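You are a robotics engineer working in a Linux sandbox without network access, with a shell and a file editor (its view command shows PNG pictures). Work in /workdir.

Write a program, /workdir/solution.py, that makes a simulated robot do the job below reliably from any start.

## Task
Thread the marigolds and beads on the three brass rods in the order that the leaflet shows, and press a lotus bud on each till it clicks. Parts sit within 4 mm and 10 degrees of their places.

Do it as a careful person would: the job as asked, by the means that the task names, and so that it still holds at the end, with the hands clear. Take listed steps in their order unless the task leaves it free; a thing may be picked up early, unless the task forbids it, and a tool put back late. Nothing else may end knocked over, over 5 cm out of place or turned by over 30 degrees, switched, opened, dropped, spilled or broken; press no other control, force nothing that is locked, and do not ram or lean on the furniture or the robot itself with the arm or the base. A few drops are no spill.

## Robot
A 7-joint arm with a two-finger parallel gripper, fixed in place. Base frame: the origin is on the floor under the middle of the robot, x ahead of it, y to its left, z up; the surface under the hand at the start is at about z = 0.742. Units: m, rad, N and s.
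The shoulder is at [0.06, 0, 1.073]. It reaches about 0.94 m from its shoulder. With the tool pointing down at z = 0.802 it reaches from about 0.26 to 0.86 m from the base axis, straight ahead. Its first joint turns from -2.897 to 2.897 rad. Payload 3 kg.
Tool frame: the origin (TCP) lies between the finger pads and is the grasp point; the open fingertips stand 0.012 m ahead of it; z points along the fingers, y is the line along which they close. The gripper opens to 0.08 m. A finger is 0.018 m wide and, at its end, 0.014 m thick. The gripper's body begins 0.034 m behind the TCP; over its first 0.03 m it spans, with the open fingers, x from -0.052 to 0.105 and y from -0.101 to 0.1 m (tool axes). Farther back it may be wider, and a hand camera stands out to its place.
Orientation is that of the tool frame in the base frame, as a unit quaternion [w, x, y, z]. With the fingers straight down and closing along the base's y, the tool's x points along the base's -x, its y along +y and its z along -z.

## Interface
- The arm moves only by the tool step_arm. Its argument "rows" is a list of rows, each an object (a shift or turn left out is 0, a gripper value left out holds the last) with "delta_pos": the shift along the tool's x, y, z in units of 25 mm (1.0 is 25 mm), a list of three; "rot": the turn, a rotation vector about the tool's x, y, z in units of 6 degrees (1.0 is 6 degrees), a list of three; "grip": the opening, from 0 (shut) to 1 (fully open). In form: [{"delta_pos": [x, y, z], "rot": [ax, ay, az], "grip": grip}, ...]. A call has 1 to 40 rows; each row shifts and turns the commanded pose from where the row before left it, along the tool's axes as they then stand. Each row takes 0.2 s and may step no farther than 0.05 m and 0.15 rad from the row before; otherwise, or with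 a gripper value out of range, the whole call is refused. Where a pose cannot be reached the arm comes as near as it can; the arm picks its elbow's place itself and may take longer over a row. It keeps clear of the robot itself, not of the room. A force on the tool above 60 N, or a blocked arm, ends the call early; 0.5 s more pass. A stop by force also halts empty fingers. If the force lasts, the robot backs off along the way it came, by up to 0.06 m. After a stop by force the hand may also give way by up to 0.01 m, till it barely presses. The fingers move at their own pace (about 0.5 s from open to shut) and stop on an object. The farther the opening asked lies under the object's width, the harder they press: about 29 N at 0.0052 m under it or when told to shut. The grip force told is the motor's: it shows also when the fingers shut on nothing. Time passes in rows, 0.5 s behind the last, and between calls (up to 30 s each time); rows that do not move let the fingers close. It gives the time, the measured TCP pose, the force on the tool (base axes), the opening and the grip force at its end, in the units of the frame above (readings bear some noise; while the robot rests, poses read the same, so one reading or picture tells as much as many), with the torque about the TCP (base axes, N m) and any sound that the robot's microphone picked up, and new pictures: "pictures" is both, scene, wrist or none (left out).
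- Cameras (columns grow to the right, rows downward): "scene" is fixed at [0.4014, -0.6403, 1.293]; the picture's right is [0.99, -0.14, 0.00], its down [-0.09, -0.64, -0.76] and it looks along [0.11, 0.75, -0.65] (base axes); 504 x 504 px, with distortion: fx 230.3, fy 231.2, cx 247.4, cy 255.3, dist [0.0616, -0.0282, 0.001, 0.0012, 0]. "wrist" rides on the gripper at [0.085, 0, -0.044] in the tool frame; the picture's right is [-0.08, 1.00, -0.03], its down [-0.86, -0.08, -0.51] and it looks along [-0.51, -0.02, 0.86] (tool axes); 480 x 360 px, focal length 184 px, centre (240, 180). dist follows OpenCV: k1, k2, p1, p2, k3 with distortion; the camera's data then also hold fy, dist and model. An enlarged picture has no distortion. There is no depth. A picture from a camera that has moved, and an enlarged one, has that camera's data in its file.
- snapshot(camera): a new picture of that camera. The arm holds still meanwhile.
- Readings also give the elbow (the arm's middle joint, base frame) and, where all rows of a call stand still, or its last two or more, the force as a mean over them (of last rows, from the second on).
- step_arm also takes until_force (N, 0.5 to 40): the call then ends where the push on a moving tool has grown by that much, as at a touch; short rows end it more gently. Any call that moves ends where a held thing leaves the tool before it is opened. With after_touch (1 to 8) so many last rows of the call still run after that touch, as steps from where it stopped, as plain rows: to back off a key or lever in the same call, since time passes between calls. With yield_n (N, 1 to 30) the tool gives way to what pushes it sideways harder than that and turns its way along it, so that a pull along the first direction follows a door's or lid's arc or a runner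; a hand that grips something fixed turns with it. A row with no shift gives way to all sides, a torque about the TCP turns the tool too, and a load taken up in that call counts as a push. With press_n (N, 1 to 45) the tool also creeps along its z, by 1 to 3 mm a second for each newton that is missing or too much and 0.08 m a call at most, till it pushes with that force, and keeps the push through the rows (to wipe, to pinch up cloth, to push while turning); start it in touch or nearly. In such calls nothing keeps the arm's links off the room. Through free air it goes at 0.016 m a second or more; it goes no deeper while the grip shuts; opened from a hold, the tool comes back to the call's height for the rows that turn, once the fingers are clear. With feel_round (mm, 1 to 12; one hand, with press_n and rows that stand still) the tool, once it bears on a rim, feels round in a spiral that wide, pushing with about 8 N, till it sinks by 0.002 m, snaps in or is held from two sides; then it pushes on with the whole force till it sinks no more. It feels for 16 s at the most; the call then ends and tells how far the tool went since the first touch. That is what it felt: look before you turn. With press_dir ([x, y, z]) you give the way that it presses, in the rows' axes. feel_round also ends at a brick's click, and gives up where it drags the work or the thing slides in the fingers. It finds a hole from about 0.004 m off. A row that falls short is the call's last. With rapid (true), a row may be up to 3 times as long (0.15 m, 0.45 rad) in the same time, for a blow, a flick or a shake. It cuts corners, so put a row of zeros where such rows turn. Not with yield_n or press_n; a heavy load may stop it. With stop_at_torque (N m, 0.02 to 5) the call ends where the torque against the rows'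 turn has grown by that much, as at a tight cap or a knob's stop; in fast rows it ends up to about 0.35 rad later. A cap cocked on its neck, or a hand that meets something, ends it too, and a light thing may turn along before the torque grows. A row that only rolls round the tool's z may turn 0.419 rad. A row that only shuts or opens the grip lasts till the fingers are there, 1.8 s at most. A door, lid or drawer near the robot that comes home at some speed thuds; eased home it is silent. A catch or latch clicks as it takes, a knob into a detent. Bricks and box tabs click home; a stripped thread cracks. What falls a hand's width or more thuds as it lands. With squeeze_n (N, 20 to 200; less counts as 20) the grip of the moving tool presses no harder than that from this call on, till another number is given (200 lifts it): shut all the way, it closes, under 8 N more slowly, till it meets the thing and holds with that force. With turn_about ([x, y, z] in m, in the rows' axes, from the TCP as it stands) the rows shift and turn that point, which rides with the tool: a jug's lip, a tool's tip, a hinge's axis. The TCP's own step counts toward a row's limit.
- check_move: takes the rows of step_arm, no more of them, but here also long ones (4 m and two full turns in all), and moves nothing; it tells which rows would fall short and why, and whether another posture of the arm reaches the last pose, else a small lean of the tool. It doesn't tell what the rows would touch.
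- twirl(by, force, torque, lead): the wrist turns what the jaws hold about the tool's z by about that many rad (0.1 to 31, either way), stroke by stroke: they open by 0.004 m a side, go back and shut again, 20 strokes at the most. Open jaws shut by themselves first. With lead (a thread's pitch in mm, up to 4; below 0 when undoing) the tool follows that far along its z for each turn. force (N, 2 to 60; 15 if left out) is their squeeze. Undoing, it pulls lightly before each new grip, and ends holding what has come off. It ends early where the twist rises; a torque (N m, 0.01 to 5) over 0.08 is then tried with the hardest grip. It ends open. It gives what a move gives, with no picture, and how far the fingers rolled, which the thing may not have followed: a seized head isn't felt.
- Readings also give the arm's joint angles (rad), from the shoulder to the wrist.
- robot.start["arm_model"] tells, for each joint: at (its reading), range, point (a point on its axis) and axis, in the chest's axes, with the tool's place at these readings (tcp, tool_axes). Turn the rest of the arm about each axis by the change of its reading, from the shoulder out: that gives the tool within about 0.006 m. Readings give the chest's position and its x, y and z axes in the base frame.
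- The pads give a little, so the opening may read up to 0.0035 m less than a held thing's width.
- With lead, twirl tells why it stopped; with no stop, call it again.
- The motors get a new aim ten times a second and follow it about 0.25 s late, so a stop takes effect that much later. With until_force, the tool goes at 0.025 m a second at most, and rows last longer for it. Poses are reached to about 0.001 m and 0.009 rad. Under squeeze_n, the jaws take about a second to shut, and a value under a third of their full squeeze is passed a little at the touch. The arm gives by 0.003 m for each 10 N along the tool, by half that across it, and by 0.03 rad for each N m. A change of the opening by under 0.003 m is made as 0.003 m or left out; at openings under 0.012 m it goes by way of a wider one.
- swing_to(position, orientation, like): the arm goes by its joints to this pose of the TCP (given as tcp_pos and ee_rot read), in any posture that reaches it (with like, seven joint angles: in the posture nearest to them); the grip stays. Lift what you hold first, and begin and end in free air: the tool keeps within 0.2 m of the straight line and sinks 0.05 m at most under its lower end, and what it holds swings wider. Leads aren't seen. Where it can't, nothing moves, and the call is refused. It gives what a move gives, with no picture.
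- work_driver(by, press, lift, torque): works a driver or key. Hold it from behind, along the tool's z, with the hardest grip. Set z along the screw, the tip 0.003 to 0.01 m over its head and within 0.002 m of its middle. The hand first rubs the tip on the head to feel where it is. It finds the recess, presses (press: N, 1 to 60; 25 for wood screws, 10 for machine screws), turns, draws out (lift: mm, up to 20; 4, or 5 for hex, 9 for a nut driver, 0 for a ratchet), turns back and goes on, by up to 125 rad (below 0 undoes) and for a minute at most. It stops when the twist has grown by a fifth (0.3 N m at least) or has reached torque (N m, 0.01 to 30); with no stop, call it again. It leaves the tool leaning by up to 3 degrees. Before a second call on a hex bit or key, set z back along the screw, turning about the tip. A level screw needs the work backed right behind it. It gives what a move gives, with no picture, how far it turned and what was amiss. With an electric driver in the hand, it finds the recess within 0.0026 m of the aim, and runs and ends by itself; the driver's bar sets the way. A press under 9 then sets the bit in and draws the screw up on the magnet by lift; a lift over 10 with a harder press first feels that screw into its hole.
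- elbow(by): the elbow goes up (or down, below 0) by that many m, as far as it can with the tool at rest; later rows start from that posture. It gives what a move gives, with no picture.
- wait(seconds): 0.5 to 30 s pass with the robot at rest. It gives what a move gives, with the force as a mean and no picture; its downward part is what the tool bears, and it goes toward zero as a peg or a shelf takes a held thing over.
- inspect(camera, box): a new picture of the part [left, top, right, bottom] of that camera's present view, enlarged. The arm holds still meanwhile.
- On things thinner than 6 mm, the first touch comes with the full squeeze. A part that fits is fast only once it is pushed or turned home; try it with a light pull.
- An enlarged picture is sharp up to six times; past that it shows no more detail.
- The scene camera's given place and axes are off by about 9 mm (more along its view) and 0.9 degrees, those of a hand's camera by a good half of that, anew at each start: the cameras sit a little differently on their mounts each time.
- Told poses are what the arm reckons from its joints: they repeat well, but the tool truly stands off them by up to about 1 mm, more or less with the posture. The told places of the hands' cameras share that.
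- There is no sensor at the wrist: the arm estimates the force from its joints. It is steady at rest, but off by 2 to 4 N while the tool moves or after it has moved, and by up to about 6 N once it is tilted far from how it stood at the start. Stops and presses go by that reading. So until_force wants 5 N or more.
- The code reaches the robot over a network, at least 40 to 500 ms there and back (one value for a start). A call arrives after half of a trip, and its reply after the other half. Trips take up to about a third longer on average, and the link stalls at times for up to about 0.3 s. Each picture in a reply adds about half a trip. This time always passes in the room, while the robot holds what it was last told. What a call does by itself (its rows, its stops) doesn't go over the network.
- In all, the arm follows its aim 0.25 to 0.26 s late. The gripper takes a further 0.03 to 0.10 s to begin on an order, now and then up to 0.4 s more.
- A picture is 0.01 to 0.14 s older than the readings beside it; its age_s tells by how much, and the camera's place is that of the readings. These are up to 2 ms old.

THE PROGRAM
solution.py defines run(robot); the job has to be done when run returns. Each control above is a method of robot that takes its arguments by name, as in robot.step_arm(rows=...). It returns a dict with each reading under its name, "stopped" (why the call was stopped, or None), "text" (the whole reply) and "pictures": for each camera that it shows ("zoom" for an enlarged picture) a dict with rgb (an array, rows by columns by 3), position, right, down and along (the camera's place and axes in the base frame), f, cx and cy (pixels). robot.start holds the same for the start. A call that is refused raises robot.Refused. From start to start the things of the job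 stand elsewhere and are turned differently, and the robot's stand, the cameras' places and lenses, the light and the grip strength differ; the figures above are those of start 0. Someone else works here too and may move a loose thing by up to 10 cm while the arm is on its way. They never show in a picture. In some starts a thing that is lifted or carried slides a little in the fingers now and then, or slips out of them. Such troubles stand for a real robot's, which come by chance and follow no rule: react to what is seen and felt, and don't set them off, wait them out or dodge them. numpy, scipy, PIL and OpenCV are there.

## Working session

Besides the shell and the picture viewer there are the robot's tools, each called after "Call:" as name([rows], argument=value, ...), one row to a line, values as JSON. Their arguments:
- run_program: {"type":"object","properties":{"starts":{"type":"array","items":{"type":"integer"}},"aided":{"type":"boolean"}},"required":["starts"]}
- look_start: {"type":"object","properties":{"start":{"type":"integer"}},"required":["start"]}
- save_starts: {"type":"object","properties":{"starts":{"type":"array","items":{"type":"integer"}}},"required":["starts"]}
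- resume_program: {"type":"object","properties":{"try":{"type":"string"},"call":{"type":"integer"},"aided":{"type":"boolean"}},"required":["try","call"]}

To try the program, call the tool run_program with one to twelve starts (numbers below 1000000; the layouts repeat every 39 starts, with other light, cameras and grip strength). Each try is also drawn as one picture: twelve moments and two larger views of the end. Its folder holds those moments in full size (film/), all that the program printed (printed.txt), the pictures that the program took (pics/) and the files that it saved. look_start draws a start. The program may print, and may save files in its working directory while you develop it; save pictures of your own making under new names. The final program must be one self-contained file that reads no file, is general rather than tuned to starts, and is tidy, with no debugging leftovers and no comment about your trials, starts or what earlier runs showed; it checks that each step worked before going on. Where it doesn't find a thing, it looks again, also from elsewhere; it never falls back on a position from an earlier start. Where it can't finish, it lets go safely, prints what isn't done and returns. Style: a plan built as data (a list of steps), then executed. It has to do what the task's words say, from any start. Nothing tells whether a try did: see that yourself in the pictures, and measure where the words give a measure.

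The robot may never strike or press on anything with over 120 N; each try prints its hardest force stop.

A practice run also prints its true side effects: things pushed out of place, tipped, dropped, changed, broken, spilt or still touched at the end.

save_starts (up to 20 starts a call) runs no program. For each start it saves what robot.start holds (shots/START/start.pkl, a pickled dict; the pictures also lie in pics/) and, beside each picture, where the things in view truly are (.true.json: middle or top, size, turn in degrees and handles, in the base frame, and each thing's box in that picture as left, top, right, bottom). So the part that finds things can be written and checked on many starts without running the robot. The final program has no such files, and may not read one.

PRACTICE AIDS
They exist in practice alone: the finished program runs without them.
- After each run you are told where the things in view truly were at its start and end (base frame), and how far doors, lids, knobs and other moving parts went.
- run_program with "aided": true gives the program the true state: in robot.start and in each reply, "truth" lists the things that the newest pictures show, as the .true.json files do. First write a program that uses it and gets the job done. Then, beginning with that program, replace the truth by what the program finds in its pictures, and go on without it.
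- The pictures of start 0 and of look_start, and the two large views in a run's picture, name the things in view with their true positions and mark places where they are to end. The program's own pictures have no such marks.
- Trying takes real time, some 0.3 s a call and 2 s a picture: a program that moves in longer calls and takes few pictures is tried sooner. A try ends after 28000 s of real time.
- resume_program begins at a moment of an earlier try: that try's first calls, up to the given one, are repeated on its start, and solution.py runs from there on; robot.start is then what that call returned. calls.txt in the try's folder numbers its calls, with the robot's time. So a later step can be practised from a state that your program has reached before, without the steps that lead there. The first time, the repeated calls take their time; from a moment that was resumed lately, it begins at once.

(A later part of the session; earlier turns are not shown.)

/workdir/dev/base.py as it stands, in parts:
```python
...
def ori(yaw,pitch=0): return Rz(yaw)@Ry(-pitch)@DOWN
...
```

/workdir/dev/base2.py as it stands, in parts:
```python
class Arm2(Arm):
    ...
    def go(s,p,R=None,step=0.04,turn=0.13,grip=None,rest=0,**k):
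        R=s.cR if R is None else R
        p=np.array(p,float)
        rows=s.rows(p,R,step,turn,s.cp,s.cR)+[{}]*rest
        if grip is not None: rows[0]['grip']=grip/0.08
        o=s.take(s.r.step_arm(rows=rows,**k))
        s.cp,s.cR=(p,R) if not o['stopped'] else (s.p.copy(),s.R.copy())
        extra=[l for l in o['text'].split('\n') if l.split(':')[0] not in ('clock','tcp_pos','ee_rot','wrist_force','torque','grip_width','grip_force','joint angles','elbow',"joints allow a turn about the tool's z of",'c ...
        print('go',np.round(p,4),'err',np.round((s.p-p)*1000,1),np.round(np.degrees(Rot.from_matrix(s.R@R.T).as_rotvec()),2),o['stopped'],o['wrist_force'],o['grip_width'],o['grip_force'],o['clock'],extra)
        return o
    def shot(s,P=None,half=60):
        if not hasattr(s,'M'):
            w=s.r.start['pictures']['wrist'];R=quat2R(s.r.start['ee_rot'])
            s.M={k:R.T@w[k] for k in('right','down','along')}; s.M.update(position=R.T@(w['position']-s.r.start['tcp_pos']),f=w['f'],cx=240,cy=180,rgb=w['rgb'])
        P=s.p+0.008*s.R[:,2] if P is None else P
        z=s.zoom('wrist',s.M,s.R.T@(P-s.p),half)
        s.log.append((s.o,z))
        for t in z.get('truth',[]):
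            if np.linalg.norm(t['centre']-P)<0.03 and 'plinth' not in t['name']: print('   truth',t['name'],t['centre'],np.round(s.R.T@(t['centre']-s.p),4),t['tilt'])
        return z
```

```bash
cd /workdir; R=$(ls -d runs/*|tail -1); cut -c1-330 $R/printed.txt | sed 's/  */ /g'
```

```text
go [0.557 0.258 1.03 ] err [ 0.3 -0.1 -0.3] [-0.33 0.39 0.11] None [1.3, -0.8, -0.4] 0.0699 0.0 1.6 []
go [0.557 0.258 0.8105] err [0.6 0.4 0.2] [ 0. 0. -0.03] None [2.5, -1.5, 0.7] 0.0699 0.0 3.3 []
go [0.557 0.258 0.7725] err [ 0.2 0. -0.3] [ 0.03 -0.11 -0.03] None [1.5, -0.2, 0.3] 0.0699 0.1 4.7 []
 truth silk marigold [0.557, 0.258, 0.77] [0.0002 0.0001 0.0022] 0
go [0.557 0.258 0.7725] err [-0.1 -0.2 -0.3] [ 0. 0. -0.03] None [1.2, -0.5, 1.1] 0.0447 17.2 7.5 ['mean force: [1.24, -0.58, 1.15]']
 truth silk marigold [0.558, 0.258, 0.77] [-0.0011 -0.0003 0.0022] 0
go [0.557 0.258 1.03 ] err [ 0.7 0.2 -0.9] [ 0. 0. -0.03] None [1.7, -0.7, -0.5] 0.0447 16.6 10.3 []
 truth silk marigold [0.558, 0.258, 1.027] [-0.0002 -0.0003 0.0021] 0
go [ 0.5831 -0.0459 1.03 ] err [ 0.6 1.4 -0.1] [ 0. 0. -0.06] None [1.9, -1.1, -1.0] 0.0447 16.6 13.4 []
go [ 0.5831 -0.0459 0.9011] err [1.4 2.7 3.6] [-1.7 0.26 -0.19] None [1.0, 0.5, 7.2] 0.0447 16.5 15.3 []
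 truth silk marigold [0.585, -0.045, 0.902] [-0.001 -0.0015 0.0027] 1
OFF [0, 0]
go [ 0.5831 -0.0459 0.8811] err [-0.1 1.3 17. ] [-0.32 0.16 -0.19] stopped in row 3: the force on the tool changed by as much as was asked; the commanded pose now lies on the row's line, as far along as the tool got [1.5, -1.3, -0.4] 0.0447 16.7 16.7 ["stopped in row 3: the force on the tool changed by as much as was asked; t
 truth silk marigold [0.584, -0.045, 0.897] [-0.0011 -0.0001 0.0011] 0
go [ 0.5817 -0.0455 0.9011] err [ 0.3 -0.6 0.6] [ 0.23 -0.03 0.13] None [1.8, 1.2, 0.2] 0.0447 16.8 18.3 []
 truth silk marigold [0.583, -0.047, 0.9] [-0.0012 -0.0006 0.0017] 0
OFF [0.0015, 0]
go [ 0.5817 -0.0455 0.8811] err [ 0.4 -1.1 13.5] [0.36 0.06 0.02] stopped in row 6: the force on the tool changed by as much as was asked; the commanded pose now lies on the row's line, as far along as the tool got [2.7, -0.2, 0.9] 0.0447 16.2 20.2 ["stopped in row 6: the force on the tool changed by as much as was asked; the c
 truth silk marigold [0.583, -0.047, 0.893] [-0.001 -0.0001 0.0016] 0
go [ 0.5821 -0.0466 0.9096] err [-0.2 0.2 -0.5] [ 0.11 -0.02 0.11] None [1.0, 0.6, -0.7] 0.0447 16.4 21.7 []
go [ 0.5807 -0.0452 0.9011] err [-0.4 -0.5 -0. ] [ 0.11 -0.02 0.11] None [1.2, 0.4, -0.3] 0.0447 16.5 22.5 []
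 truth silk marigold [0.581, -0.046, 0.899] [-0.0008 -0.0001 0.0021] 0
OFF [0.0025, 0]
go [ 0.5807 -0.0452 0.8811] err [-0.1 -0.6 13.7] [ 0.11 -0.02 -0.02] stopped in row 6: the force on the tool changed by as much as was asked; the commanded pose now lies on the row's line, as far along as the tool got [0.2, -0.8, 0.9] 0.0447 16.8 24.4 ["stopped in row 6: the force on the tool changed by as much as was asked; th
 truth silk marigold [0.582, -0.046, 0.893] [-0.0014 0.0002 0.0018] 0
go [ 0.5806 -0.0458 0.9098] err [-0.5 0.3 -0.3] [-0.02 -0.11 -0. ] None [1.2, -0.1, -0.6] 0.0447 16.7 25.9 []
go [ 0.5798 -0.0449 0.9011] err [-0.1 0.6 -0.5] [ 0. -0. 0.13] None [0.9, -1.4, -0.9] 0.0447 16.6 26.7 []
 truth silk marigold [0.58, -0.045, 0.899] [-0.0005 -0.0006 0.0016] 0
OFF [0.0035, 0]
go [ 0.5798 -0.0449 0.8811] err [ 0.5 0.7 13.3] [-0.02 -0.11 -0. ] stopped in row 6: the force on the tool changed by as much as was asked; the commanded pose now lies on the row's line, as far along as the tool got [1.0, -1.0, -0.7] 0.0447 16.8 28.6 ["stopped in row 6: the force on the tool changed by as much as was asked; t
 truth silk marigold [0.581, -0.045, 0.893] [-0.0009 -0.0006 0.0014] 0
go [ 0.5803 -0.0442 0.9094] err [-0.8 -0.1 0.5] [0. 0. 0.] None [0.5, 0.0, -0.3] 0.0444 16.6 30.1 []
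go [ 0.5835 -0.0445 0.9011] err [-1. -0.2 -0.1] [-0. -0. 0.13] None [0.5, -0.7, -2.0] 0.0444 15.8 30.9 []
 truth silk marigold [0.584, -0.045, 0.899] [-0.0015 0.0002 0.002 ] 0
OFF [0, 0.0015]
go [ 0.5835 -0.0445 0.8811] err [-0.4 -0.4 13.6] [0. 0. 0.] stopped in row 6: the force on the tool changed by as much as was asked; the commanded pose now lies on the row's line, as far along as the tool got [-0.1, -1.0, 1.6] 0.0444 15.8 32.9 ["stopped in row 6: the force on the tool changed by as much as was asked; the comman
 truth silk marigold [0.584, -0.045, 0.893] [-0.0009 0.0002 0.0017] 0
go [ 0.5831 -0.0449 0.9097] err [-0.3 0.2 -0.1] [0. 0. 0.] None [0.7, -0.2, 0.2] 0.0444 15.9 34.4 []
go [ 0.5838 -0.0435 0.9011] err [-0.8 -0.1 -0.7] [0.02 0.11 0.13] None [1.1, -0.8, -1.1] 0.0444 16.8 35.1 []
 truth silk marigold [0.584, -0.044, 0.899] [-0.0011 -0.0001 0.0014] 0
OFF [0, 0.0025]
go [ 0.5838 -0.0435 0.8811] err [ 0.4 0.1 13.5] [-0. -0. 0.13] stopped in row 6: the force on the tool changed by as much as was asked; the commanded pose now lies on the row's line, as far along as the tool got [1.5, -1.7, 0.2] 0.0444 16.2 37.0 ["stopped in row 6: the force on the tool changed by as much as was asked; th
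 truth silk marigold [0.585, -0.044, 0.893] [-0.0009 -0.0003 0.0016] 0
go [ 0.5842 -0.0434 0.9096] err [-0.6 -0.2 0. ] [ 0.02 0.11 -0.13] None [0.1, -0.7, 0.1] 0.0444 16.1 38.5 []
go [ 0.5841 -0.0426 0.9011] err [-0.1 0.2 0.2] [0. 0. 0.] None [1.5, -0.4, -0.1] 0.0444 16.7 39.3 []
 truth silk marigold [0.585, -0.043, 0.9] [-0.0011 -0.0003 0.0013] 0
OFF [0, 0.0035]
go [ 0.5841 -0.0426 0.8811] err [-0. -0. 13.5] [ 0. 0. -0.13] stopped in row 7: the force on the tool changed by as much as was asked; the commanded pose now lies on the row's line, as far along as the tool got [0.7, -1.3, 0.0] 0.0447 16.8 41.3 ["stopped in row 7: the force on the tool changed by as much as was asked; th
 truth silk marigold [0.585, -0.043, 0.893] [-0.001 -0.0001 0.0016] 0
go [ 0.5841 -0.0426 0.9096] err [-0.8 0. -0.1] [0. 0. 0.] None [1.3, 0.1, -0.2] 0.0444 16.3 42.9 []
go [ 0.5831 -0.0459 0.9011] err [-0.7 0. 0.1] [0. 0. 0.] None [0.7, 0.1, 1.1] 0.0444 16.4 43.6 []
 truth silk marigold [0.583, -0.046, 0.899] [-0.0006 0.0001 0.0022] 0
OFF [0, 0]
go [ 0.5831 -0.0459 0.8811] err [-0.1 0.4 13.4] [0.02 0.11 0. ] stopped in row 7: the force on the tool changed by as much as was asked; the commanded pose now lies on the row's line, as far along as the tool got [0.8, -0.3, -0.8] 0.0447 16.6 45.6 ["stopped in row 7: the force on the tool changed by as much as was asked; the 
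 truth silk marigold [0.584, -0.046, 0.893] [-0.0011 -0.0002 0.0015] 0
go [ 0.5831 -0.0459 0.8516] err [ 0. 0.3 42.8] [ 0. -0. 0.13] stopped in row 2: the force on the tool changed by as much as was asked; the commanded pose now lies on the row's line, as far along as the tool got [1.5, -0.7, -0.2] 0.0447 16.9 46.8 ["stopped in row 2: the force on the tool changed by as much as was asked; t
 truth silk marigold [0.584, -0.046, 0.893] [-0.001 -0.0001 0.0014] 1
go [ 0.5831 -0.0456 0.8944] err [0.1 0. 0. ] [0. 0. 0.] None [1.5, -0.7, 0.0] 0.0696 0.0 48.7 ['mean force: [1.47, -0.67, -0.08]']
go [ 0.5831 -0.0459 1.03 ] err [-1.5 0.2 0.1] [-0. 0. -0.13] None [-0.4, -0.4, -1.4] 0.0696 0.1 50.2 []
go [ 0.509 -0.446 1.03 ] err [-0.5 0.3 1.3] [-0.04 -0.11 -0.11] None [2.0, -0.4, -0.1] 0.0447 0.0 53.1 []
go [ 0.509 -0.446 0.7995] err [0.2 0.2 0.9] [-0.26 -0.02 -0.11] None [0.7, -0.2, -0.2] 0.0447 0.1 55.0 []
go [ 0.509 -0.446 0.7645] err [ 1.1 -0.2 4.7] [ 0.44 -1.05 0.04] None [0.9, 0.1, 6.9] 0.0447 0.0 56.6 []
 truth gilt bead [0.509, -0.447, 0.759] [ 0.0003 -0.0015 0.0102] 0
go [ 0.509 -0.446 0.7645] err [ 1.3 -0.7 4.5] [ 0.48 -0.94 -0.11] None [0.2, -0.4, 8.5] 0.0241 16.8 59.5 ['mean force: [0.41, -0.03, 8.06]']
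 truth gilt bead [0.509, -0.446, 0.76] [ 0.0015 -0.0006 0.009 ] 0
go [ 0.509 -0.446 1.03 ] err [-0.5 0.9 1.4] [-0.21 0.09 -0.11] None [-0.4, -1.4, -0.4] 0.0241 17.8 61.6 []
 truth gilt bead [0.507, -0.445, 1.022] [ 0.0011 -0.001 0.0094] 2
go [ 0.5513 -0.1339 1.03 ] err [-0.1 1.2 0.5] [-0.15 -0.21 0.05] None [2.7, 0.1, 0.9] 0.0241 17.2 63.9 []
go [ 0.5513 -0.1339 0.966 ] err [-0.1 0.5 0.6] [-0.03 -0.23 -0.06] None [0.2, -0.1, 0.5] 0.0241 17.2 65.3 []
 truth gilt bead [0.55, -0.134, 0.957] [ 0.001 -0.0009 0.0096] 1
OFF [0, 0]
go [ 0.5513 -0.1339 0.946 ] err [-0.2 0.6 16.5] [-0.03 -0.23 -0.06] stopped in row 4: the force on the tool changed by as much as was asked; the commanded pose now lies on the row's line, as far along as the tool got [-0.5, -0.2, -0.7] 0.0241 17.6 66.9 ["stopped in row 4: the force on the tool changed by as much as was asked; 
 truth gilt bead [0.55, -0.133, 0.953] [ 0.0012 -0. 0.0095] 1
go [ 0.5499 -0.1335 0.966 ] err [-0.4 -0.1 -0.3] [-0.11 0.02 -0. ] None [1.1, -0.2, -1.5] 0.0241 17.6 67.8 []
 truth gilt bead [0.549, -0.134, 0.957] [ 0.0004 -0.0005 0.0087] 1
OFF [0.0015, 0]
go [ 0.5499 -0.1335 0.946 ] err [-0.3 0.4 13.5] [0.02 0.11 0. ] stopped in row 6: the force on the tool changed by as much as was asked; the commanded pose now lies on the row's line, as far along as the tool got [1.0, -0.3, 1.3] 0.0241 17.1 69.6 ["stopped in row 6: the force on the tool changed by as much as was asked; the c
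 truth gilt bead [0.549, -0.133, 0.95] [ 0.0006 -0.0001 0.0095] 1
go [ 0.5496 -0.1331 0.9745] err [ 0.2 -0.9 -0.4] [-0.13 -0.1 -0. ] None [1.1, -0.1, -0.3] 0.0241 17.2 71.1 []
go [ 0.5489 -0.1332 0.966 ] err [-0.1 -0.4 -0.3] [-0.02 -0.11 -0. ] None [1.1, -1.1, 0.4] 0.0241 17.1 71.9 []
 truth gilt bead [0.548, -0.134, 0.957] [ 0.0007 -0.0006 0.0087] 1
OFF [0.0025, 0]
go [ 0.5489 -0.1332 0.946 ] err [ 0.9 -0.1 13.5] [0. 0. 0.] stopped in row 6: the force on the tool changed by as much as was asked; the commanded pose now lies on the row's line, as far along as the tool got [0.5, 0.2, 0.8] 0.0241 17.1 73.8 ["stopped in row 6: the force on the tool changed by as much as was asked; the commande
 truth gilt bead [0.549, -0.133, 0.95] [0.0009 0. 0.0095] 1
go [ 0.5498 -0.1333 0.9745] err [-0.6 -0.8 -0.4] [-0.13 -0.1 -0. ] None [0.7, -1.0, -1.9] 0.0241 17.4 75.2 []
go [ 0.548 -0.1329 0.966 ] err [-0.7 -0.8 -0.4] [-0.02 -0.11 -0. ] None [0.3, -1.3, 0.2] 0.0241 16.4 76.0 []
 truth gilt bead [0.546, -0.134, 0.957] [ 0.0012 -0.0007 0.0086] 1
OFF [0.0035, 0]
go [ 0.548 -0.1329 0.946 ] err [-0.9 -0.5 12.1] [-0.02 -0.11 -0. ] stopped in row 6: the force on the tool changed by as much as was asked; the commanded pose now lies on the row's line, as far along as the tool got [2.2, -1.7, 0.8] 0.0241 17.5 78.0 ["stopped in row 6: the force on the tool changed by as much as was asked; th
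 truth gilt bead [0.546, -0.133, 0.949] [0.0012 0.0001 0.0091] 1
go [ 0.5471 -0.1334 0.9731] err [-0.2 0.2 -0.5] [-0.1 0.13 -0. ] None [1.6, -0.6, -1.1] 0.0241 17.0 79.6 []
go [ 0.5517 -0.1325 0.966 ] err [-0. 0.2 -0.1] [0. 0. 0.] None [1.4, -1.8, 0.2] 0.0241 16.5 80.3 []
 truth gilt bead [0.551, -0.132, 0.957] [0.0008 0.0001 0.0089] 1
OFF [0, 0.0015]
go [ 0.5517 -0.1325 0.946 ] err [-0.1 -0.1 13.5] [-0.1 0.13 -0. ] stopped in row 6: the force on the tool changed by as much as was asked; the commanded pose now lies on the row's line, as far along as the tool got [1.5, 0.5, 1.3] 0.0241 17.1 82.2 ["stopped in row 6: the force on the tool changed by as much as was asked; the
 truth gilt bead [0.551, -0.133, 0.95] [ 0.0005 -0.0005 0.0095] 1
go [ 0.5516 -0.1326 0.9745] err [ 0.1 0.1 -0.5] [-0.02 -0.11 0. ] None [-0.2, 0.0, -0.3] 0.0241 16.7 83.7 []
go [ 0.552 -0.1315 0.966 ] err [ 0.1 0.1 -0.2] [ 0.1 -0.13 0. ] None [1.9, -1.1, -0.4] 0.0241 17.4 84.5 []
 truth gilt bead [0.551, -0.132, 0.957] [ 0.0009 -0.0009 0.0088] 1
OFF [0, 0.0025]
go [ 0.552 -0.1315 0.946 ] err [ 0.5 0.1 13.4] [-0.02 -0.11 0. ] stopped in row 6: the force on the tool changed by as much as was asked; the commanded pose now lies on the row's line, as far along as the tool got [-0.4, -0.3, 1.3] 0.0241 17.3 86.3 ["stopped in row 6: the force on the tool changed by as much as was asked; t
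 truth gilt bead [0.551, -0.132, 0.95] [ 0.0013 -0.001 0.0094] 1
go [ 0.5525 -0.1314 0.9744] err [-0.5 -0.2 -0.1] [0. 0. 0.] None [1.9, -0.5, -1.2] 0.0241 16.7 87.8 []
go [ 0.5523 -0.1306 0.966 ] err [ 0.2 0.6 -0.7] [ 0.11 -0.02 0. ] None [0.6, -1.0, -0.3] 0.0241 16.9 88.6 []
 truth gilt bead [0.551, -0.13, 0.956] [ 0.0015 -0.0005 0.0093] 1
OFF [0, 0.0035]
go [ 0.5523 -0.1306 0.946 ] err [ 0.3 0.8 13.4] [ 0.11 -0.02 0. ] stopped in row 6: the force on the tool changed by as much as was asked; the commanded pose now lies on the row's line, as far along as the tool got [2.1, -1.8, 1.4] 0.0241 17.1 90.5 ["stopped in row 6: the force on the tool changed by as much as was asked; th
 truth gilt bead [0.551, -0.13, 0.95] [ 0.0015 -0.0007 0.0094] 1
go [ 0.5526 -0.1298 0.9744] err [-0.2 -0.4 -0.2] [-0.11 0.02 -0. ] None [1.7, -0.9, -1.1] 0.0241 16.5 92.1 []
go [ 0.5513 -0.1339 0.966 ] err [-1. -0.5 -0.3] [0. 0. 0.] None [1.4, -1.4, -0.6] 0.0241 16.7 92.9 []
 truth gilt bead [0.549, -0.135, 0.957] [ 0.0011 -0.001 0.0087] 1
OFF [0, 0]
go [ 0.5513 -0.1339 0.946 ] err [-0.4 -0.3 13.5] [0.02 0.11 0. ] stopped in row 6: the force on the tool changed by as much as was asked; the commanded pose now lies on the row's line, as far along as the tool got [0.6, -1.4, -0.3] 0.0241 17.4 94.8 ["stopped in row 6: the force on the tool changed by as much as was asked; the 
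 truth gilt bead [0.55, -0.134, 0.95] [ 0.0009 -0.0001 0.0095] 1
go [ 0.5513 -0.1339 0.9245] err [-0.3 -0.3 35.1] [-0.02 -0.11 -0. ] stopped in row 2: the force on the tool changed by as much as was asked; the commanded pose now lies on the row's line, as far along as the tool got [1.5, -0.6, 0.3] 0.0241 17.2 95.9 ["stopped in row 2: the force on the tool changed by as much as was asked; th
 truth gilt bead [0.55, -0.134, 0.95] [ 0.0011 -0.0001 0.0096] 1
go [ 0.551 -0.1342 0.9596] err [ 0.2 0. -0.1] [-0.11 0.02 -0. ] None [2.1, -1.2, -0.8] 0.0699 0.0 98.0 ['mean force: [2.11, -1.14, -0.77]', 'heard: thud']
go [ 0.5513 -0.1339 1.03 ] err [-0.4 -0.2 -0.5] [-0.11 0.02 -0. ] None [-0.2, 0.1, -1.0] 0.0699 0.0 99.1 []
go [ 0.545 -0.46 1.03 ] err [-0.7 -1. -0.1] [-0.11 0.04 0.05] None [1.6, -0.9, -0.9] 0.0447 0.1 101.7 []
go [ 0.545 -0.46 0.818] err [ 0.1 -0.7 0.7] [0. 0. 0.2] None [0.4, -0.7, 0.7] 0.0447 0.1 103.5 []
go [ 0.545 -0.46 0.778] err [-0.2 -0.6 0.4] [0.04 0.11 0.2 ] None [1.1, -0.1, -1.0] 0.0447 0.1 105.1 []
 truth lotus bud [0.545, -0.46, 0.778] [0.0003 0.0006 0.0004] 0
go [ 0.545 -0.46 0.778] err [-0.2 -0.5 0.5] [-0.11 0.04 0.2 ] None [1.1, -0.2, -0.9] 0.0302 17.7 107.6 ['mean force: [1.09, -0.19, -0.97]']
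 truth lotus bud [0.544, -0.461, 0.778] [ 0.0002 -0.0009 0.0005] 0
go [ 0.545 -0.46 1.03 ] err [0.1 0. 0.3] [0.04 0.11 0.2 ] None [1.2, 0.7, 0.8] 0.0302 17.4 109.7 []
 truth lotus bud [0.544, -0.46, 1.03] [ 0.0008 -0.0008 0.0003] 0
go [ 0.5195 -0.2219 1.03 ] err [-0.6 0.2 0.1] [-0.36 -0.06 -0.06] None [0.0, -2.1, 0.1] 0.0302 17.3 111.6 []
go [ 0.5195 -0.2219 0.9066] err [ 0.1 -1. 6.7] [-0.21 0.15 -0.17] stopped in row 7: the force on the tool passed its limit at 60 N (the readings are from after the stop); the commanded pose is now the measured one [0.4, 0.1, -1.0] 0.0302 17.2 113.7 ['stops so far: 1, the hardest at 60 N', 'stopped in row 7: the force on the 
 truth lotus bud [0.519, -0.223, 0.913] [ 0.0005 -0.0003 0.0003] 0
OFF [0, 0]
go [ 0.5195 -0.2219 0.8866] err [ 0.3 -0.9 26.4] [0.24 0.08 0.23] stopped in row 3: the force on the tool changed by as much as was asked; the commanded pose now lies on the row's line, as far along as the tool got [0.0, -0.2, 0.0] 0.0302 17.7 115.1 ['stops so far: 1, the hardest at 60 N', "stopped in row 3: the force on the to
 truth lotus bud [0.519, -0.223, 0.912] [ 0.0007 -0.0004 0.001 ] 0
go [ 0.5181 -0.2215 0.9066] err [ 1.1 -0.3 4.7] [ 0.92 -0.83 -0.47] None [1.8, -2.3, 10.6] 0.0302 17.2 116.1 ['stops so far: 1, the hardest at 60 N']
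 truth lotus bud [0.519, -0.222, 0.911] [ 0.0001 -0.0003 0.0003] 1
OFF [0.0015, 0]
go [ 0.5181 -0.2215 0.8866] err [ 1.7 0.5 23.9] [ 1.3 -1.36 -0.36] stopped in row 4: the force on the tool changed by as much as was asked; the commanded pose now lies on the row's line, as far along as the tool got [0.8, -1.4, 0.0] 0.0302 17.6 117.5 ['stops so far: 1, the hardest at 60 N', "stopped in row 4: the force on the
 truth lotus bud [0.519, -0.221, 0.91] [ 0.0008 -0.0003 0.0005] 2
go [ 0.5198 -0.221 0.9255] err [ 0.2 -0.1 -0.7] [-0.09 0.13 -0.11] None [1.1, -0.7, -1.1] 0.0302 17.2 119.1 ['stops so far: 1, the hardest at 60 N']
go [ 0.5171 -0.2211 0.9066] err [0.6 0.3 3.9] [ 0.13 0.1 -0.11] stopped in row 1: the force on the tool passed its limit at 60 N (the readings are from after the stop); the commanded pose is now the measured one [1.6, -1.5, 0.4] 0.0302 17.3 120.1 ['stops so far: 2, the hardest at 60 N', 'stopped in row 1: the force on the too
 truth lotus bud [0.517, -0.222, 0.91] [ 0.0003 -0.0014 0.0005] 2
OFF [0.0025, 0]
go [ 0.5171 -0.2211 0.8866] err [ 0.7 -0.2 23. ] [ 0.53 -0.32 0.11] stopped in row 4: the force on the tool changed by as much as was asked; the commanded pose now lies on the row's line, as far along as the tool got [1.7, -0.2, 0.7] 0.0302 17.2 121.6 ['stops so far: 2, the hardest at 60 N', "stopped in row 4: the force on the
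 truth lotus bud [0.517, -0.222, 0.909] [ 0.0006 -0.0009 0.0006] 3
go [ 0.5178 -0.2213 0.9246] err [-0.3 0. -0.5] [-0.55 0.2 -0. ] None [1.1, -0.7, 0.3] 0.0302 17.1 123.0 ['stops so far: 2, the hardest at 60 N']
go [ 0.5162 -0.2208 0.9066] err [-0.6 -0.4 2.2] [ 0.06 -0.36 0.11] None [-0.5, -0.2, 7.3] 0.0302 17.0 123.8 ['stops so far: 2, the hardest at 60 N']
 truth lotus bud [0.515, -0.221, 0.908] [ 0.0006 -0. 0.0008] 3
OFF [0.0035, 0]
go [ 0.5162 -0.2208 0.8866] err [-0.5 0.4 21.5] [-0.07 -0.46 0.35] stopped in row 3: the force on the tool changed by as much as was asked; the commanded pose now lies on the row's line, as far along as the tool got [0.4, -0.1, 1.1] 0.0302 17.2 125.2 ['stops so far: 2, the hardest at 60 N', "stopped in row 3: the force on the
 truth lotus bud [0.515, -0.221, 0.908] [ 0.0005 -0.0008 0.0001] 3
go [ 0.5157 -0.2204 0.9231] err [ 0.4 0.1 -0.6] [-0.38 0.53 -0.47] None [0.9, -0.2, 0.1] 0.0302 17.2 126.7 ['stops so far: 2, the hardest at 60 N']
go [ 0.5199 -0.2205 0.9067] err [-1.5 0.4 2.8] [ 0.12 0.8 -0.23] stopped in row 1: the force on the tool passed its limit at 60 N (the readings are from after the stop); the commanded pose is now the measured one [-0.3, 0.1, -0.4] 0.0302 17.2 127.7 ['stops so far: 3, the hardest at 60 N', 'stopped in row 1: the force on the
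 truth lotus bud [0.518, -0.22, 0.909] [ 0.0004 -0. 0.0005] 3
OFF [0, 0.0015]
go [ 0.5199 -0.2205 0.8867] err [-0.7 0.5 22.3] [ 0.16 -0.49 -0.01] stopped in row 4: the force on the tool changed by as much as was asked; the commanded pose now lies on the row's line, as far along as the tool got [1.3, -1.2, 1.7] 0.0302 17.9 129.1 ['stops so far: 3, the hardest at 60 N', "stopped in row 4: the force on the
 truth lotus bud [0.519, -0.22, 0.909] [ 0.0002 -0.0001 -0. ] 3
go [ 0.5192 -0.22 0.924 ] err [-0.3 0. -0.6] [0. 0. 0.] None [0.6, -0.7, -1.4] 0.0302 17.9 130.6 ['stops so far: 3, the hardest at 60 N']
go [ 0.5202 -0.2195 0.9067] err [-0.1 -0.3 1.3] [ 0.51 -0.43 -0. ] None [1.8, -0.7, 4.0] 0.0302 17.2 131.4 ['stops so far: 3, the hardest at 60 N']
 truth lotus bud [0.52, -0.22, 0.908] [ 0. -0.0002 -0. ] 3
OFF [0, 0.0025]
go [ 0.5202 -0.2195 0.8867] err [ 0.3 0. 21.3] [ 0.51 -0.43 0.23] stopped in row 3: the force on the tool changed by as much as was asked; the commanded pose now lies on the row's line, as far along as the tool got [-1.6, 0.8, 4.7] 0.0302 17.7 132.8 ['stops so far: 3, the hardest at 60 N', "stopped in row 3: the force on the
 truth lotus bud [0.52, -0.22, 0.908] [ 0.0003 -0.0006 -0. ] 4
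go [ 0.5205 -0.2195 0.923 ] err [-0.7 0.3 -0.6] [-0.95 0.61 0.02] None [1.2, -0.5, -0.3] 0.0302 17.5 134.3 ['stops so far: 3, the hardest at 60 N']
go [ 0.5205 -0.2186 0.9068] err [-0.1 -0.2 1.7] [-0.11 0.02 -0. ] None [1.1, -0.5, 4.9] 0.0302 17.3 135.1 ['stops so far: 3, the hardest at 60 N']
 truth lotus bud [0.52, -0.219, 0.908] [ 0.0003 -0.0003 0.0005] 3
OFF [0, 0.0035]
go [ 0.5205 -0.2186 0.8868] err [ 0.3 0.2 21.3] [0.13 0.09 0.13] stopped in row 3: the force on the tool changed by as much as was asked; the commanded pose now lies on the row's line, as far along as the tool got [1.1, -0.7, 1.9] 0.0302 17.6 136.4 ['stops so far: 3, the hardest at 60 N', "stopped in row 3: the force on the to
 truth lotus bud [0.521, -0.219, 0.908] [-0.0004 -0.0005 0.0001] 4
go [ 0.5208 -0.2184 0.9231] err [-0.2 0.2 -0.9] [-0.93 0.73 -0.47] None [-0.2, -0.4, -0.7] 0.0302 18.2 137.9 ['stops so far: 3, the hardest at 60 N']
go [ 0.5195 -0.2219 0.9066] err [-0.7 0. 1.5] [-0.32 0.17 -0.36] None [-0.5, -1.4, 4.1] 0.0302 17.5 138.7 ['stops so far: 3, the hardest at 60 N']
 truth lotus bud [0.519, -0.222, 0.908] [-0.0002 -0. 0.0001] 3
OFF [0, 0]
go [ 0.5195 -0.2219 0.8866] err [-0.7 0. 21.1] [-0.53 0.32 -0.24] stopped in row 1: the force on the tool changed by as much as was asked; the commanded pose now lies on the row's line, as far along as the tool got [2.0, -1.4, 0.4] 0.0302 17.7 139.6 ['stops so far: 3, the hardest at 60 N', "stopped in row 1: the force on the
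 truth lotus bud [0.519, -0.222, 0.907] [-0.0002 -0.0001 0.0007] 3
go [ 0.5188 -0.2219 0.9062] err [0.2 0.3 1.1] [-0.04 -0.23 0.11] None [0.2, -0.9, 3.0] 0.0302 17.8 140.9 ['mean force: [0.26, -0.78, 3.13]', 'stops so far: 3, the hardest at 60 N']
go [ 0.5188 -0.2219 0.9047] err [0.4 0.1 2.5] [ 0.06 -0.36 0.35] None [0.7, 0.6, 4.9] 0.0302 17.9 142.1 ['mean force: [0.45, 0.69, 5.1]', 'stops so far: 3, the hardest at 60 N']
go [ 0.5188 -0.2219 0.9032] err [0.5 0.1 3.7] [ 0.27 -0.51 0.24] None [0.5, 0.4, 7.1] 0.0302 17.5 143.2 ['mean force: [0.09, 0.49, 6.96]', 'stops so far: 3, the hardest at 60 N']
go [ 0.5188 -0.2219 0.9017] err [0.6 0.1 4.8] [ 0.6 -0.56 0.35] None [-0.4, 0.7, 8.7] 0.0302 17.2 144.4 ['mean force: [-0.57, 0.76, 8.91]', 'stops so far: 3, the hardest at 60 N']
go [ 0.5188 -0.2219 0.9002] err [ 0.6 -0.1 5.2] [ 0.89 -0.95 0.35] None [-0.6, 1.1, 10.2] 0.0302 17.7 145.6 ['mean force: [-0.38, 1.24, 11.73]', 'stops so far: 3, the hardest at 60 N']
go [ 0.5188 -0.2219 0.8987] err [ 0.7 -0.1 6.6] [ 1. -0.97 0.46] None [-0.8, 2.1, 11.4] 0.0302 17.5 146.9 ['mean force: [-0.66, 2.01, 11.24]', 'stops so far: 3, the hardest at 60 N']
go [ 0.5188 -0.2219 0.8972] err [1.3 0.2 7.4] [ 1.29 -1.37 0.57] None [-2.2, 1.8, 14.9] 0.0302 17.5 148.1 ['mean force: [-1.76, 1.11, 14.94]', 'stops so far: 3, the hardest at 60 N']
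go [ 0.5188 -0.2219 0.8957] err [1.6 0.3 8.5] [ 1.5 -1.52 0.69] None [-3.5, 1.8, 17.0] 0.0302 17.2 149.3 ['mean force: [-3.26, 1.34, 16.83]', 'stops so far: 3, the hardest at 60 N']
go [ 0.5188 -0.2219 0.8942] err [1.9 0.5 9.7] [ 1.69 -1.78 0.68] None [-2.0, 3.2, 19.7] 0.0302 17.7 150.5 ['mean force: [-2.06, 3.27, 19.9]', 'stops so far: 3, the hardest at 60 N']
go [ 0.5188 -0.2219 0.8927] err [ 2.1 0.6 10.8] [ 1.92 -1.81 0.69] None [-1.6, 4.4, 20.5] 0.0302 17.7 151.7 ['mean force: [-1.97, 4.34, 20.71]', 'stops so far: 3, the hardest at 60 N']
go [ 0.5188 -0.2219 0.8912] err [ 2.1 0.7 12. ] [ 1.98 -2.17 0.91] None [-2.3, 4.4, 22.6] 0.0302 17.3 152.8 ['mean force: [-2.26, 4.37, 22.55]', 'stops so far: 3, the hardest at 60 N']
go [ 0.5188 -0.2219 0.8897] err [ 2.5 0.8 13. ] [ 2.3 -2.34 1.02] None [-3.9, 4.3, 25.0] 0.0302 17.6 154.0 ['mean force: [-3.65, 4.24, 24.76]', 'stops so far: 3, the hardest at 60 N']
go [ 0.5188 -0.2219 0.8882] err [ 0.1 -1.2 0.1] [-0.42 0.3 0. ] None [1.4, -1.3, 0.0] 0.0302 17.5 155.2 ['mean force: [0.86, -1.29, -0.07]', 'stops so far: 3, the hardest at 60 N']
go [ 0.5188 -0.2219 0.8867] err [ 0.2 -1.1 0.4] [-0.42 0.3 0. ] None [0.2, -0.4, 0.0] 0.0302 17.2 156.4 ['mean force: [0.14, -0.3, 0.1]', 'stops so far: 3, the hardest at 60 N']
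 truth lotus bud [0.519, -0.223, 0.887] [ 0. -0. 0.0001] 2
go [ 0.5188 -0.2219 0.8867] err [ 0.3 -1.1 0.4] [-0.42 0.3 0. ] None [0.6, -0.5, -0.2] 0.0702 0.1 158.3 ['mean force: [0.55, -0.49, -0.13]', 'stops so far: 3, the hardest at 60 N']
go [ 0.5195 -0.2219 1.03 ] err [ 0.5 -0.1 0. ] [-0.42 0.3 0. ] None [1.6, -1.2, -0.3] 0.0702 0.1 159.8 ['stops so far: 3, the hardest at 60 N']
```

```bash
cd /workdir; python3 -c "
import pickle,numpy as np,cv2
from PIL import Image
L=pickle.load(open('runs/006_start0/log.pkl','rb'))
last=None
for i,(o,z) in enumerate(L):
    p=[(t['centre'],t['yaw'],t['tilt']) for t in z['truth'] if 'plinth' in t['name']]
    if p!=last: print(i,o['clock'],p); last=p
ims=[]
for i in [0,1,2,3,4,5,6,20,21,22,24,25,41,42,45,46,47,len(L)-3,len(L)-2,len(L)-1]:
    im=L[i][1]['pictures']['zoom']['rgb'].copy(); cv2.putText(im,f'{i} t={L[i][0][\"clock\"]}',(5,20),0,0.6,(0,255,255),2); ims.append(im)
Image.fromarray(np.vstack([np.hstack(ims[i*4:i*4+4]) for i in range(5)])).save('view/a.png')"
```

```text
0 4.7 [([0.552, -0.134, 0.845], -110.0, 0)]
3 15.3 [([0.552, -0.138, 0.845], -110.0, 0)]
4 16.7 [([0.551, -0.142, 0.845], -110.0, 0)]
5 18.3 [([0.55, -0.144, 0.845], -110.0, 0)]
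6 20.2 [([0.55, -0.145, 0.845], -110.0, 0)]
19 46.8 [([0.551, -0.145, 0.845], -111.0, 0)]
27 69.6 [([0.551, -0.146, 0.845], -111.0, 0)]
39 94.8 [([0.552, -0.147, 0.845], -111.0, 0)]
45 113.7 [([0.553, -0.147, 0.845], -111.0, 0)]
48 117.5 [([0.553, -0.146, 0.845], -110.0, 0)]
49 120.1 [([0.554, -0.146, 0.845], -110.0, 0)]
51 123.8 [([0.555, -0.146, 0.845], -110.0, 0)]
52 125.2 [([0.556, -0.146, 0.845], -110.0, 0)]
53 127.7 [([0.557, -0.146, 0.845], -110.0, 0)]
56 132.8 [([0.558, -0.146, 0.845], -110.0, 0)]
59 138.7 [([0.559, -0.145, 0.845], -110.0, 0)]
60 139.6 [([0.56, -0.146, 0.845], -110.0, 0)]
61 156.4 [([0.563, -0.147, 0.845], -110.0, 0)]
```

View /workdir/view/a.png

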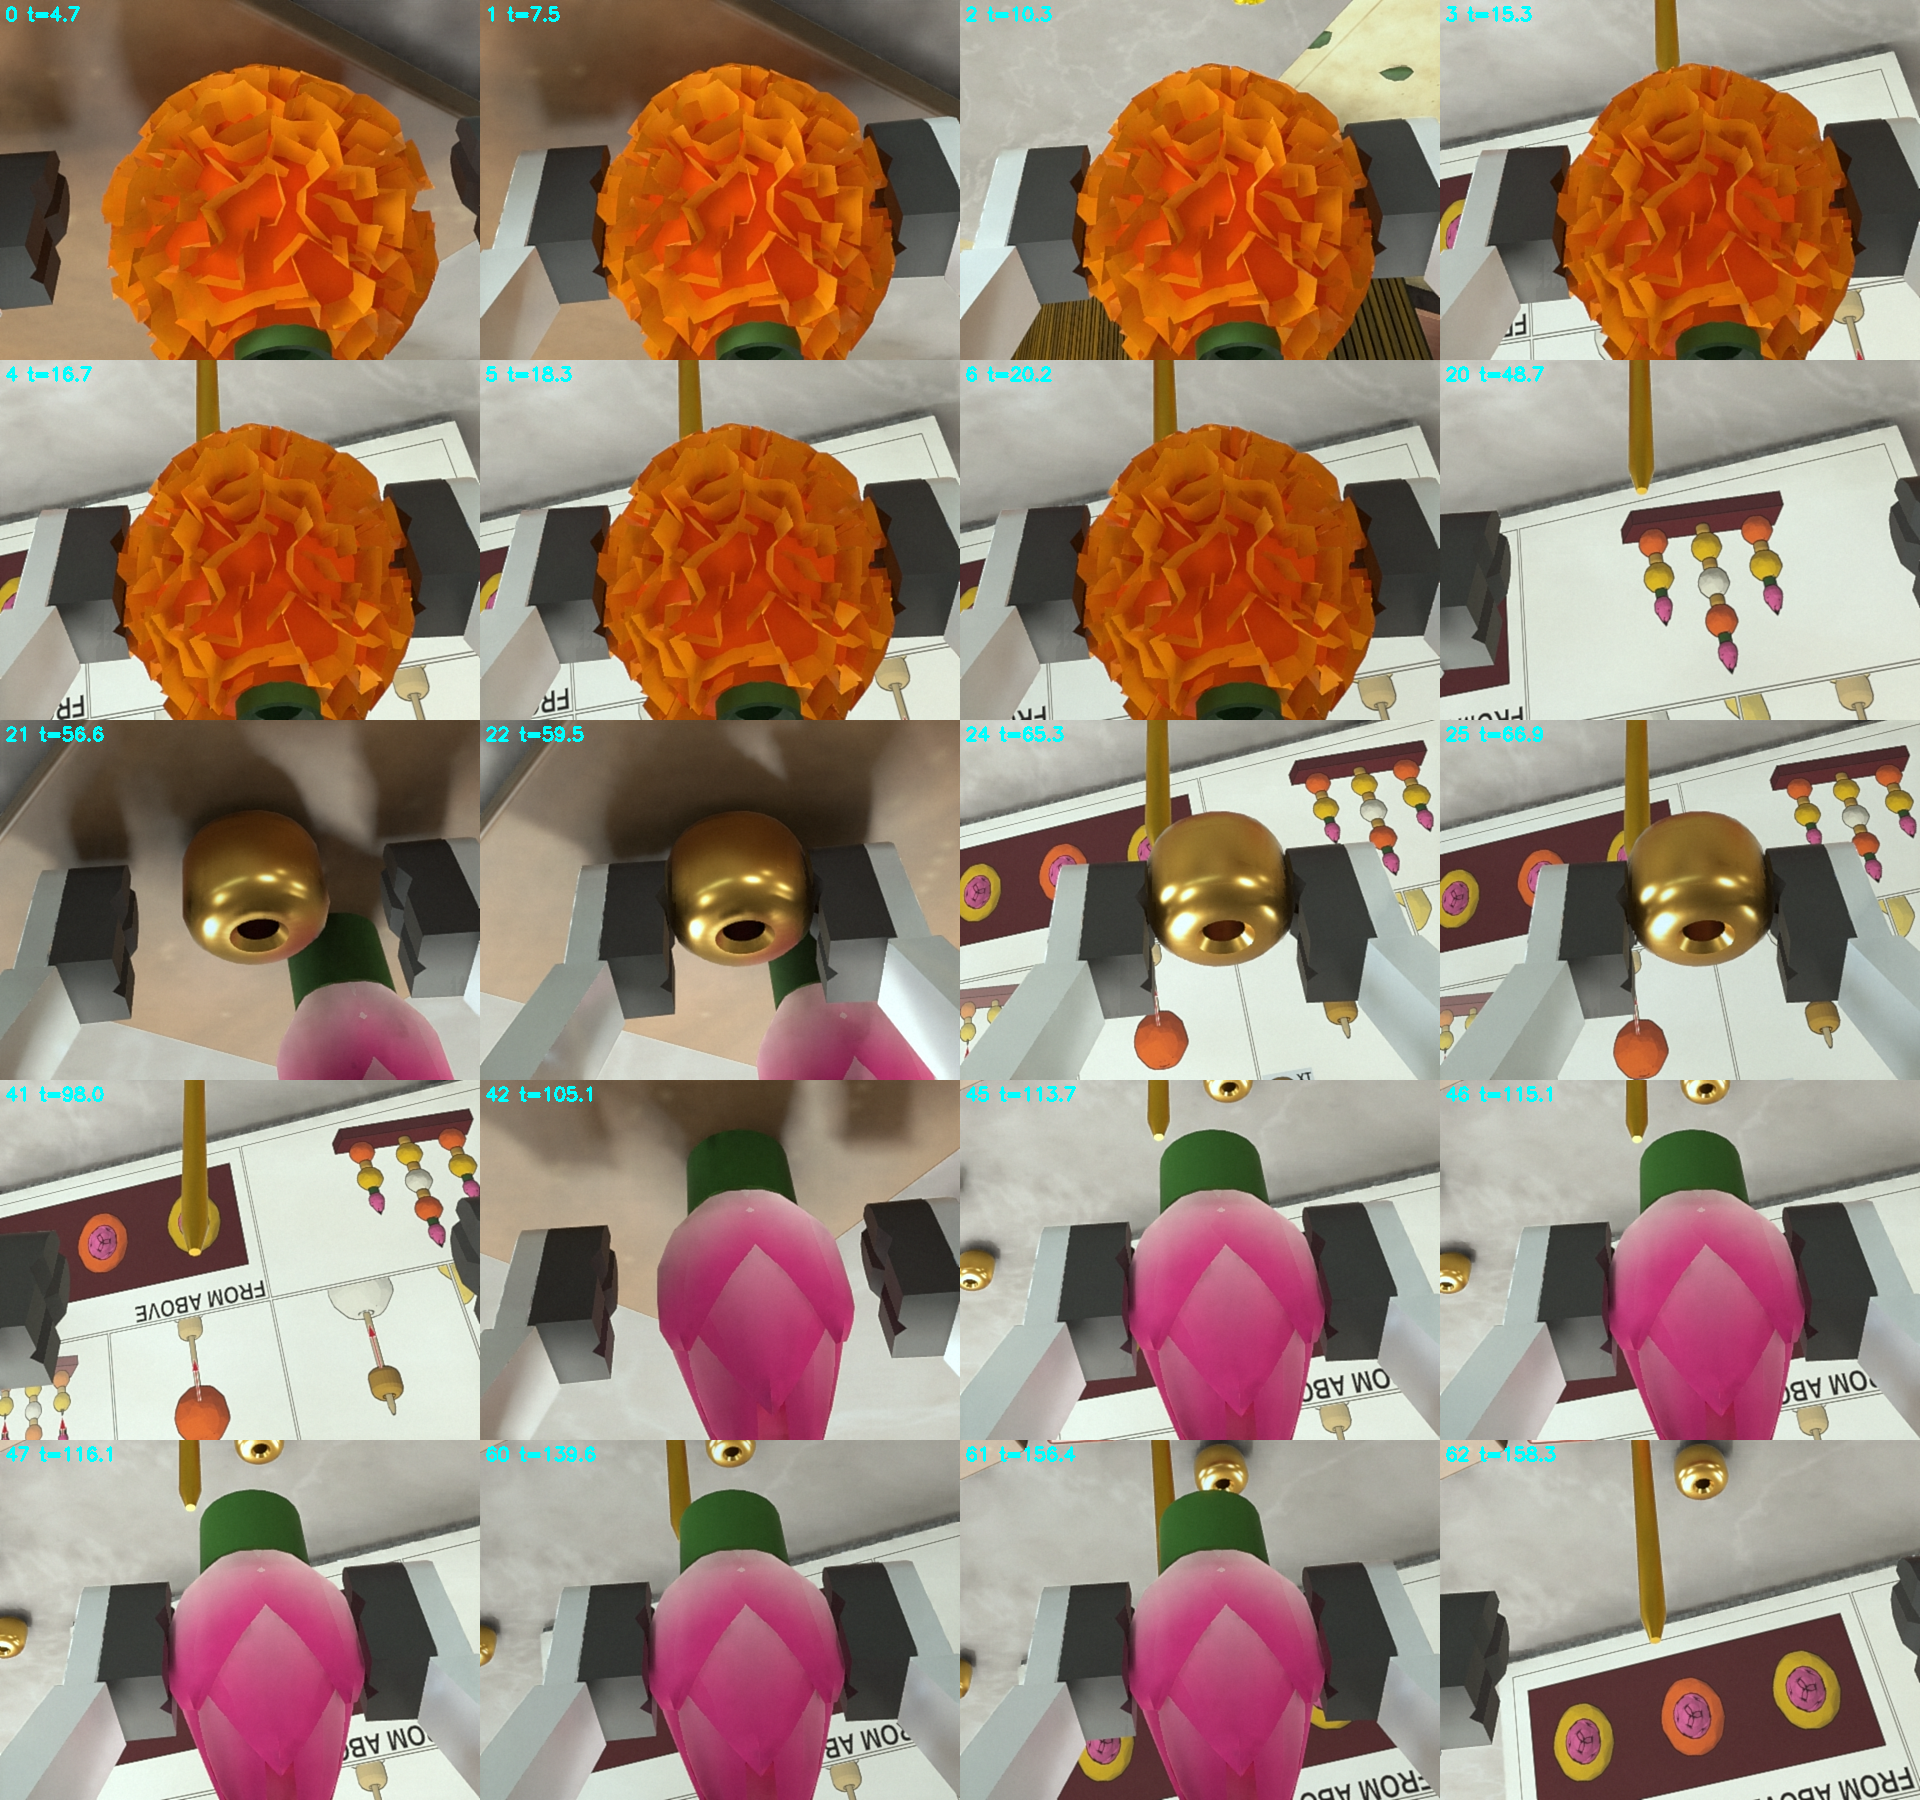

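```bash
cd /workdir; sed -i "s/print('go',np.round(p,4),'err',np.round((s.p-p)\*1000,1),np.round(np.degrees(Rot.from_matrix(s.R@R.T).as_rotvec()),2),o\['stopped'\],o\['wrist_force'\],o\['grip_width'\],o\['grip_force'\],o\['clock'\],extra)/if k or rest or o['stopped']: print('z %.4f'%s.p[2],'err',np.round((s.p-p)*1000,1),(o['stopped'] or '')[:17],o['wrist_force'],o['grip_width'],o['grip_force'],o['clock'],[e for e in extra if e[:4] not in ('stop','mean')])/" dev/base2.py
python3 - <<'E'
s=open('/workdir/dev/base2.py').read()
s=s.replace("print('   truth',t['name'],t['centre'],np.round(s.R.T@(t['centre']-s.p),4),t['tilt'])","print('   truth',t['centre'],np.round(s.R.T@(t['centre']-s.p)*1000,1),t['tilt'],z['truth'][0]['centre'],z['truth'][0]['yaw'])")
open('/workdir/dev/base2.py','w').write(s)
E
cat > dev/e4.py <<'E'
def run(robot):
    a=Arm2(robot)
    L=np.array([0.5831,-0.0459,0.8736]);M=np.array([0.5513,-0.1339,0.9465]);Rr=np.array([0.5195,-0.2219,0.8736])
    Z=np.array([0,0,1.]); sh=np.zeros(3)
    for p,h,below,tip,yw in (([.557,.258,.7705],0.002,0.0195,L,-1.3),([.702,-.438,.7515],0.005,0.0085,M,-.3),([.545,-.46,.778],0,0.027,Rr,0.6)):
        p=np.array(p); y=np.arctan2(p[1],p[0]-.06)
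        a.go([p[0],p[1],1.03],ori(y),grip=0.07 if tip is L else 0.045)
        a.go(p+0.04*Z)
        a.go(p+h*Z,step=0.01)
        a.go(a.cp,grip=0,squeeze_n=20 if tip is not Rr else 60,rest=6); a.shot(half=80)
        a.go([p[0],p[1],1.03])
        b=below+h
        a.go([tip[0],tip[1],1.03],ori(yw))
        for off in ([0,0],[.0015,0],[-.0015,0],[0,.0015],[0,-.0015],[.003,0],[-.003,0],[0,.003],[0,-.003],[0,0]):
            q=tip+sh+a.cR@np.r_[off,0]
            a.go(q+Z*(b+0.006),step=0.02); print('OFF',off)
            a.go(q+Z*(b-0.014),step=0.002,until_force=6); z=a.shot(half=80)
            sh=np.array(z['truth'][0]['centre'])-[0.552, -0.134, 0.845]
            if off!=[0,0] or a.o['clock']<0 or len(a.log)%13==2: a.go(q+Z*(b+0.006),step=0.005)
        if tip is Rr:
            for i in range(14):
                o=a.go(a.cp-Z*0.0015,rest=2)
                if abs(o['wrist_force'][2])>45: break
            a.shot(half=80); a.go(a.p)
        else:
            a.go(q-Z*0.022,step=0.004,until_force=6); a.shot(half=80)
        a.go(a.cp,grip=0.07,rest=4); a.shot(half=80)
        a.go([tip[0],tip[1],1.03],pictures='both')
    pickle.dump(a.log,open('log.pkl','wb'))
    print('\n'*30)
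E
cat dev/base.py dev/base2.py dev/e4.py > solution.py
```

```text
(no output)
```

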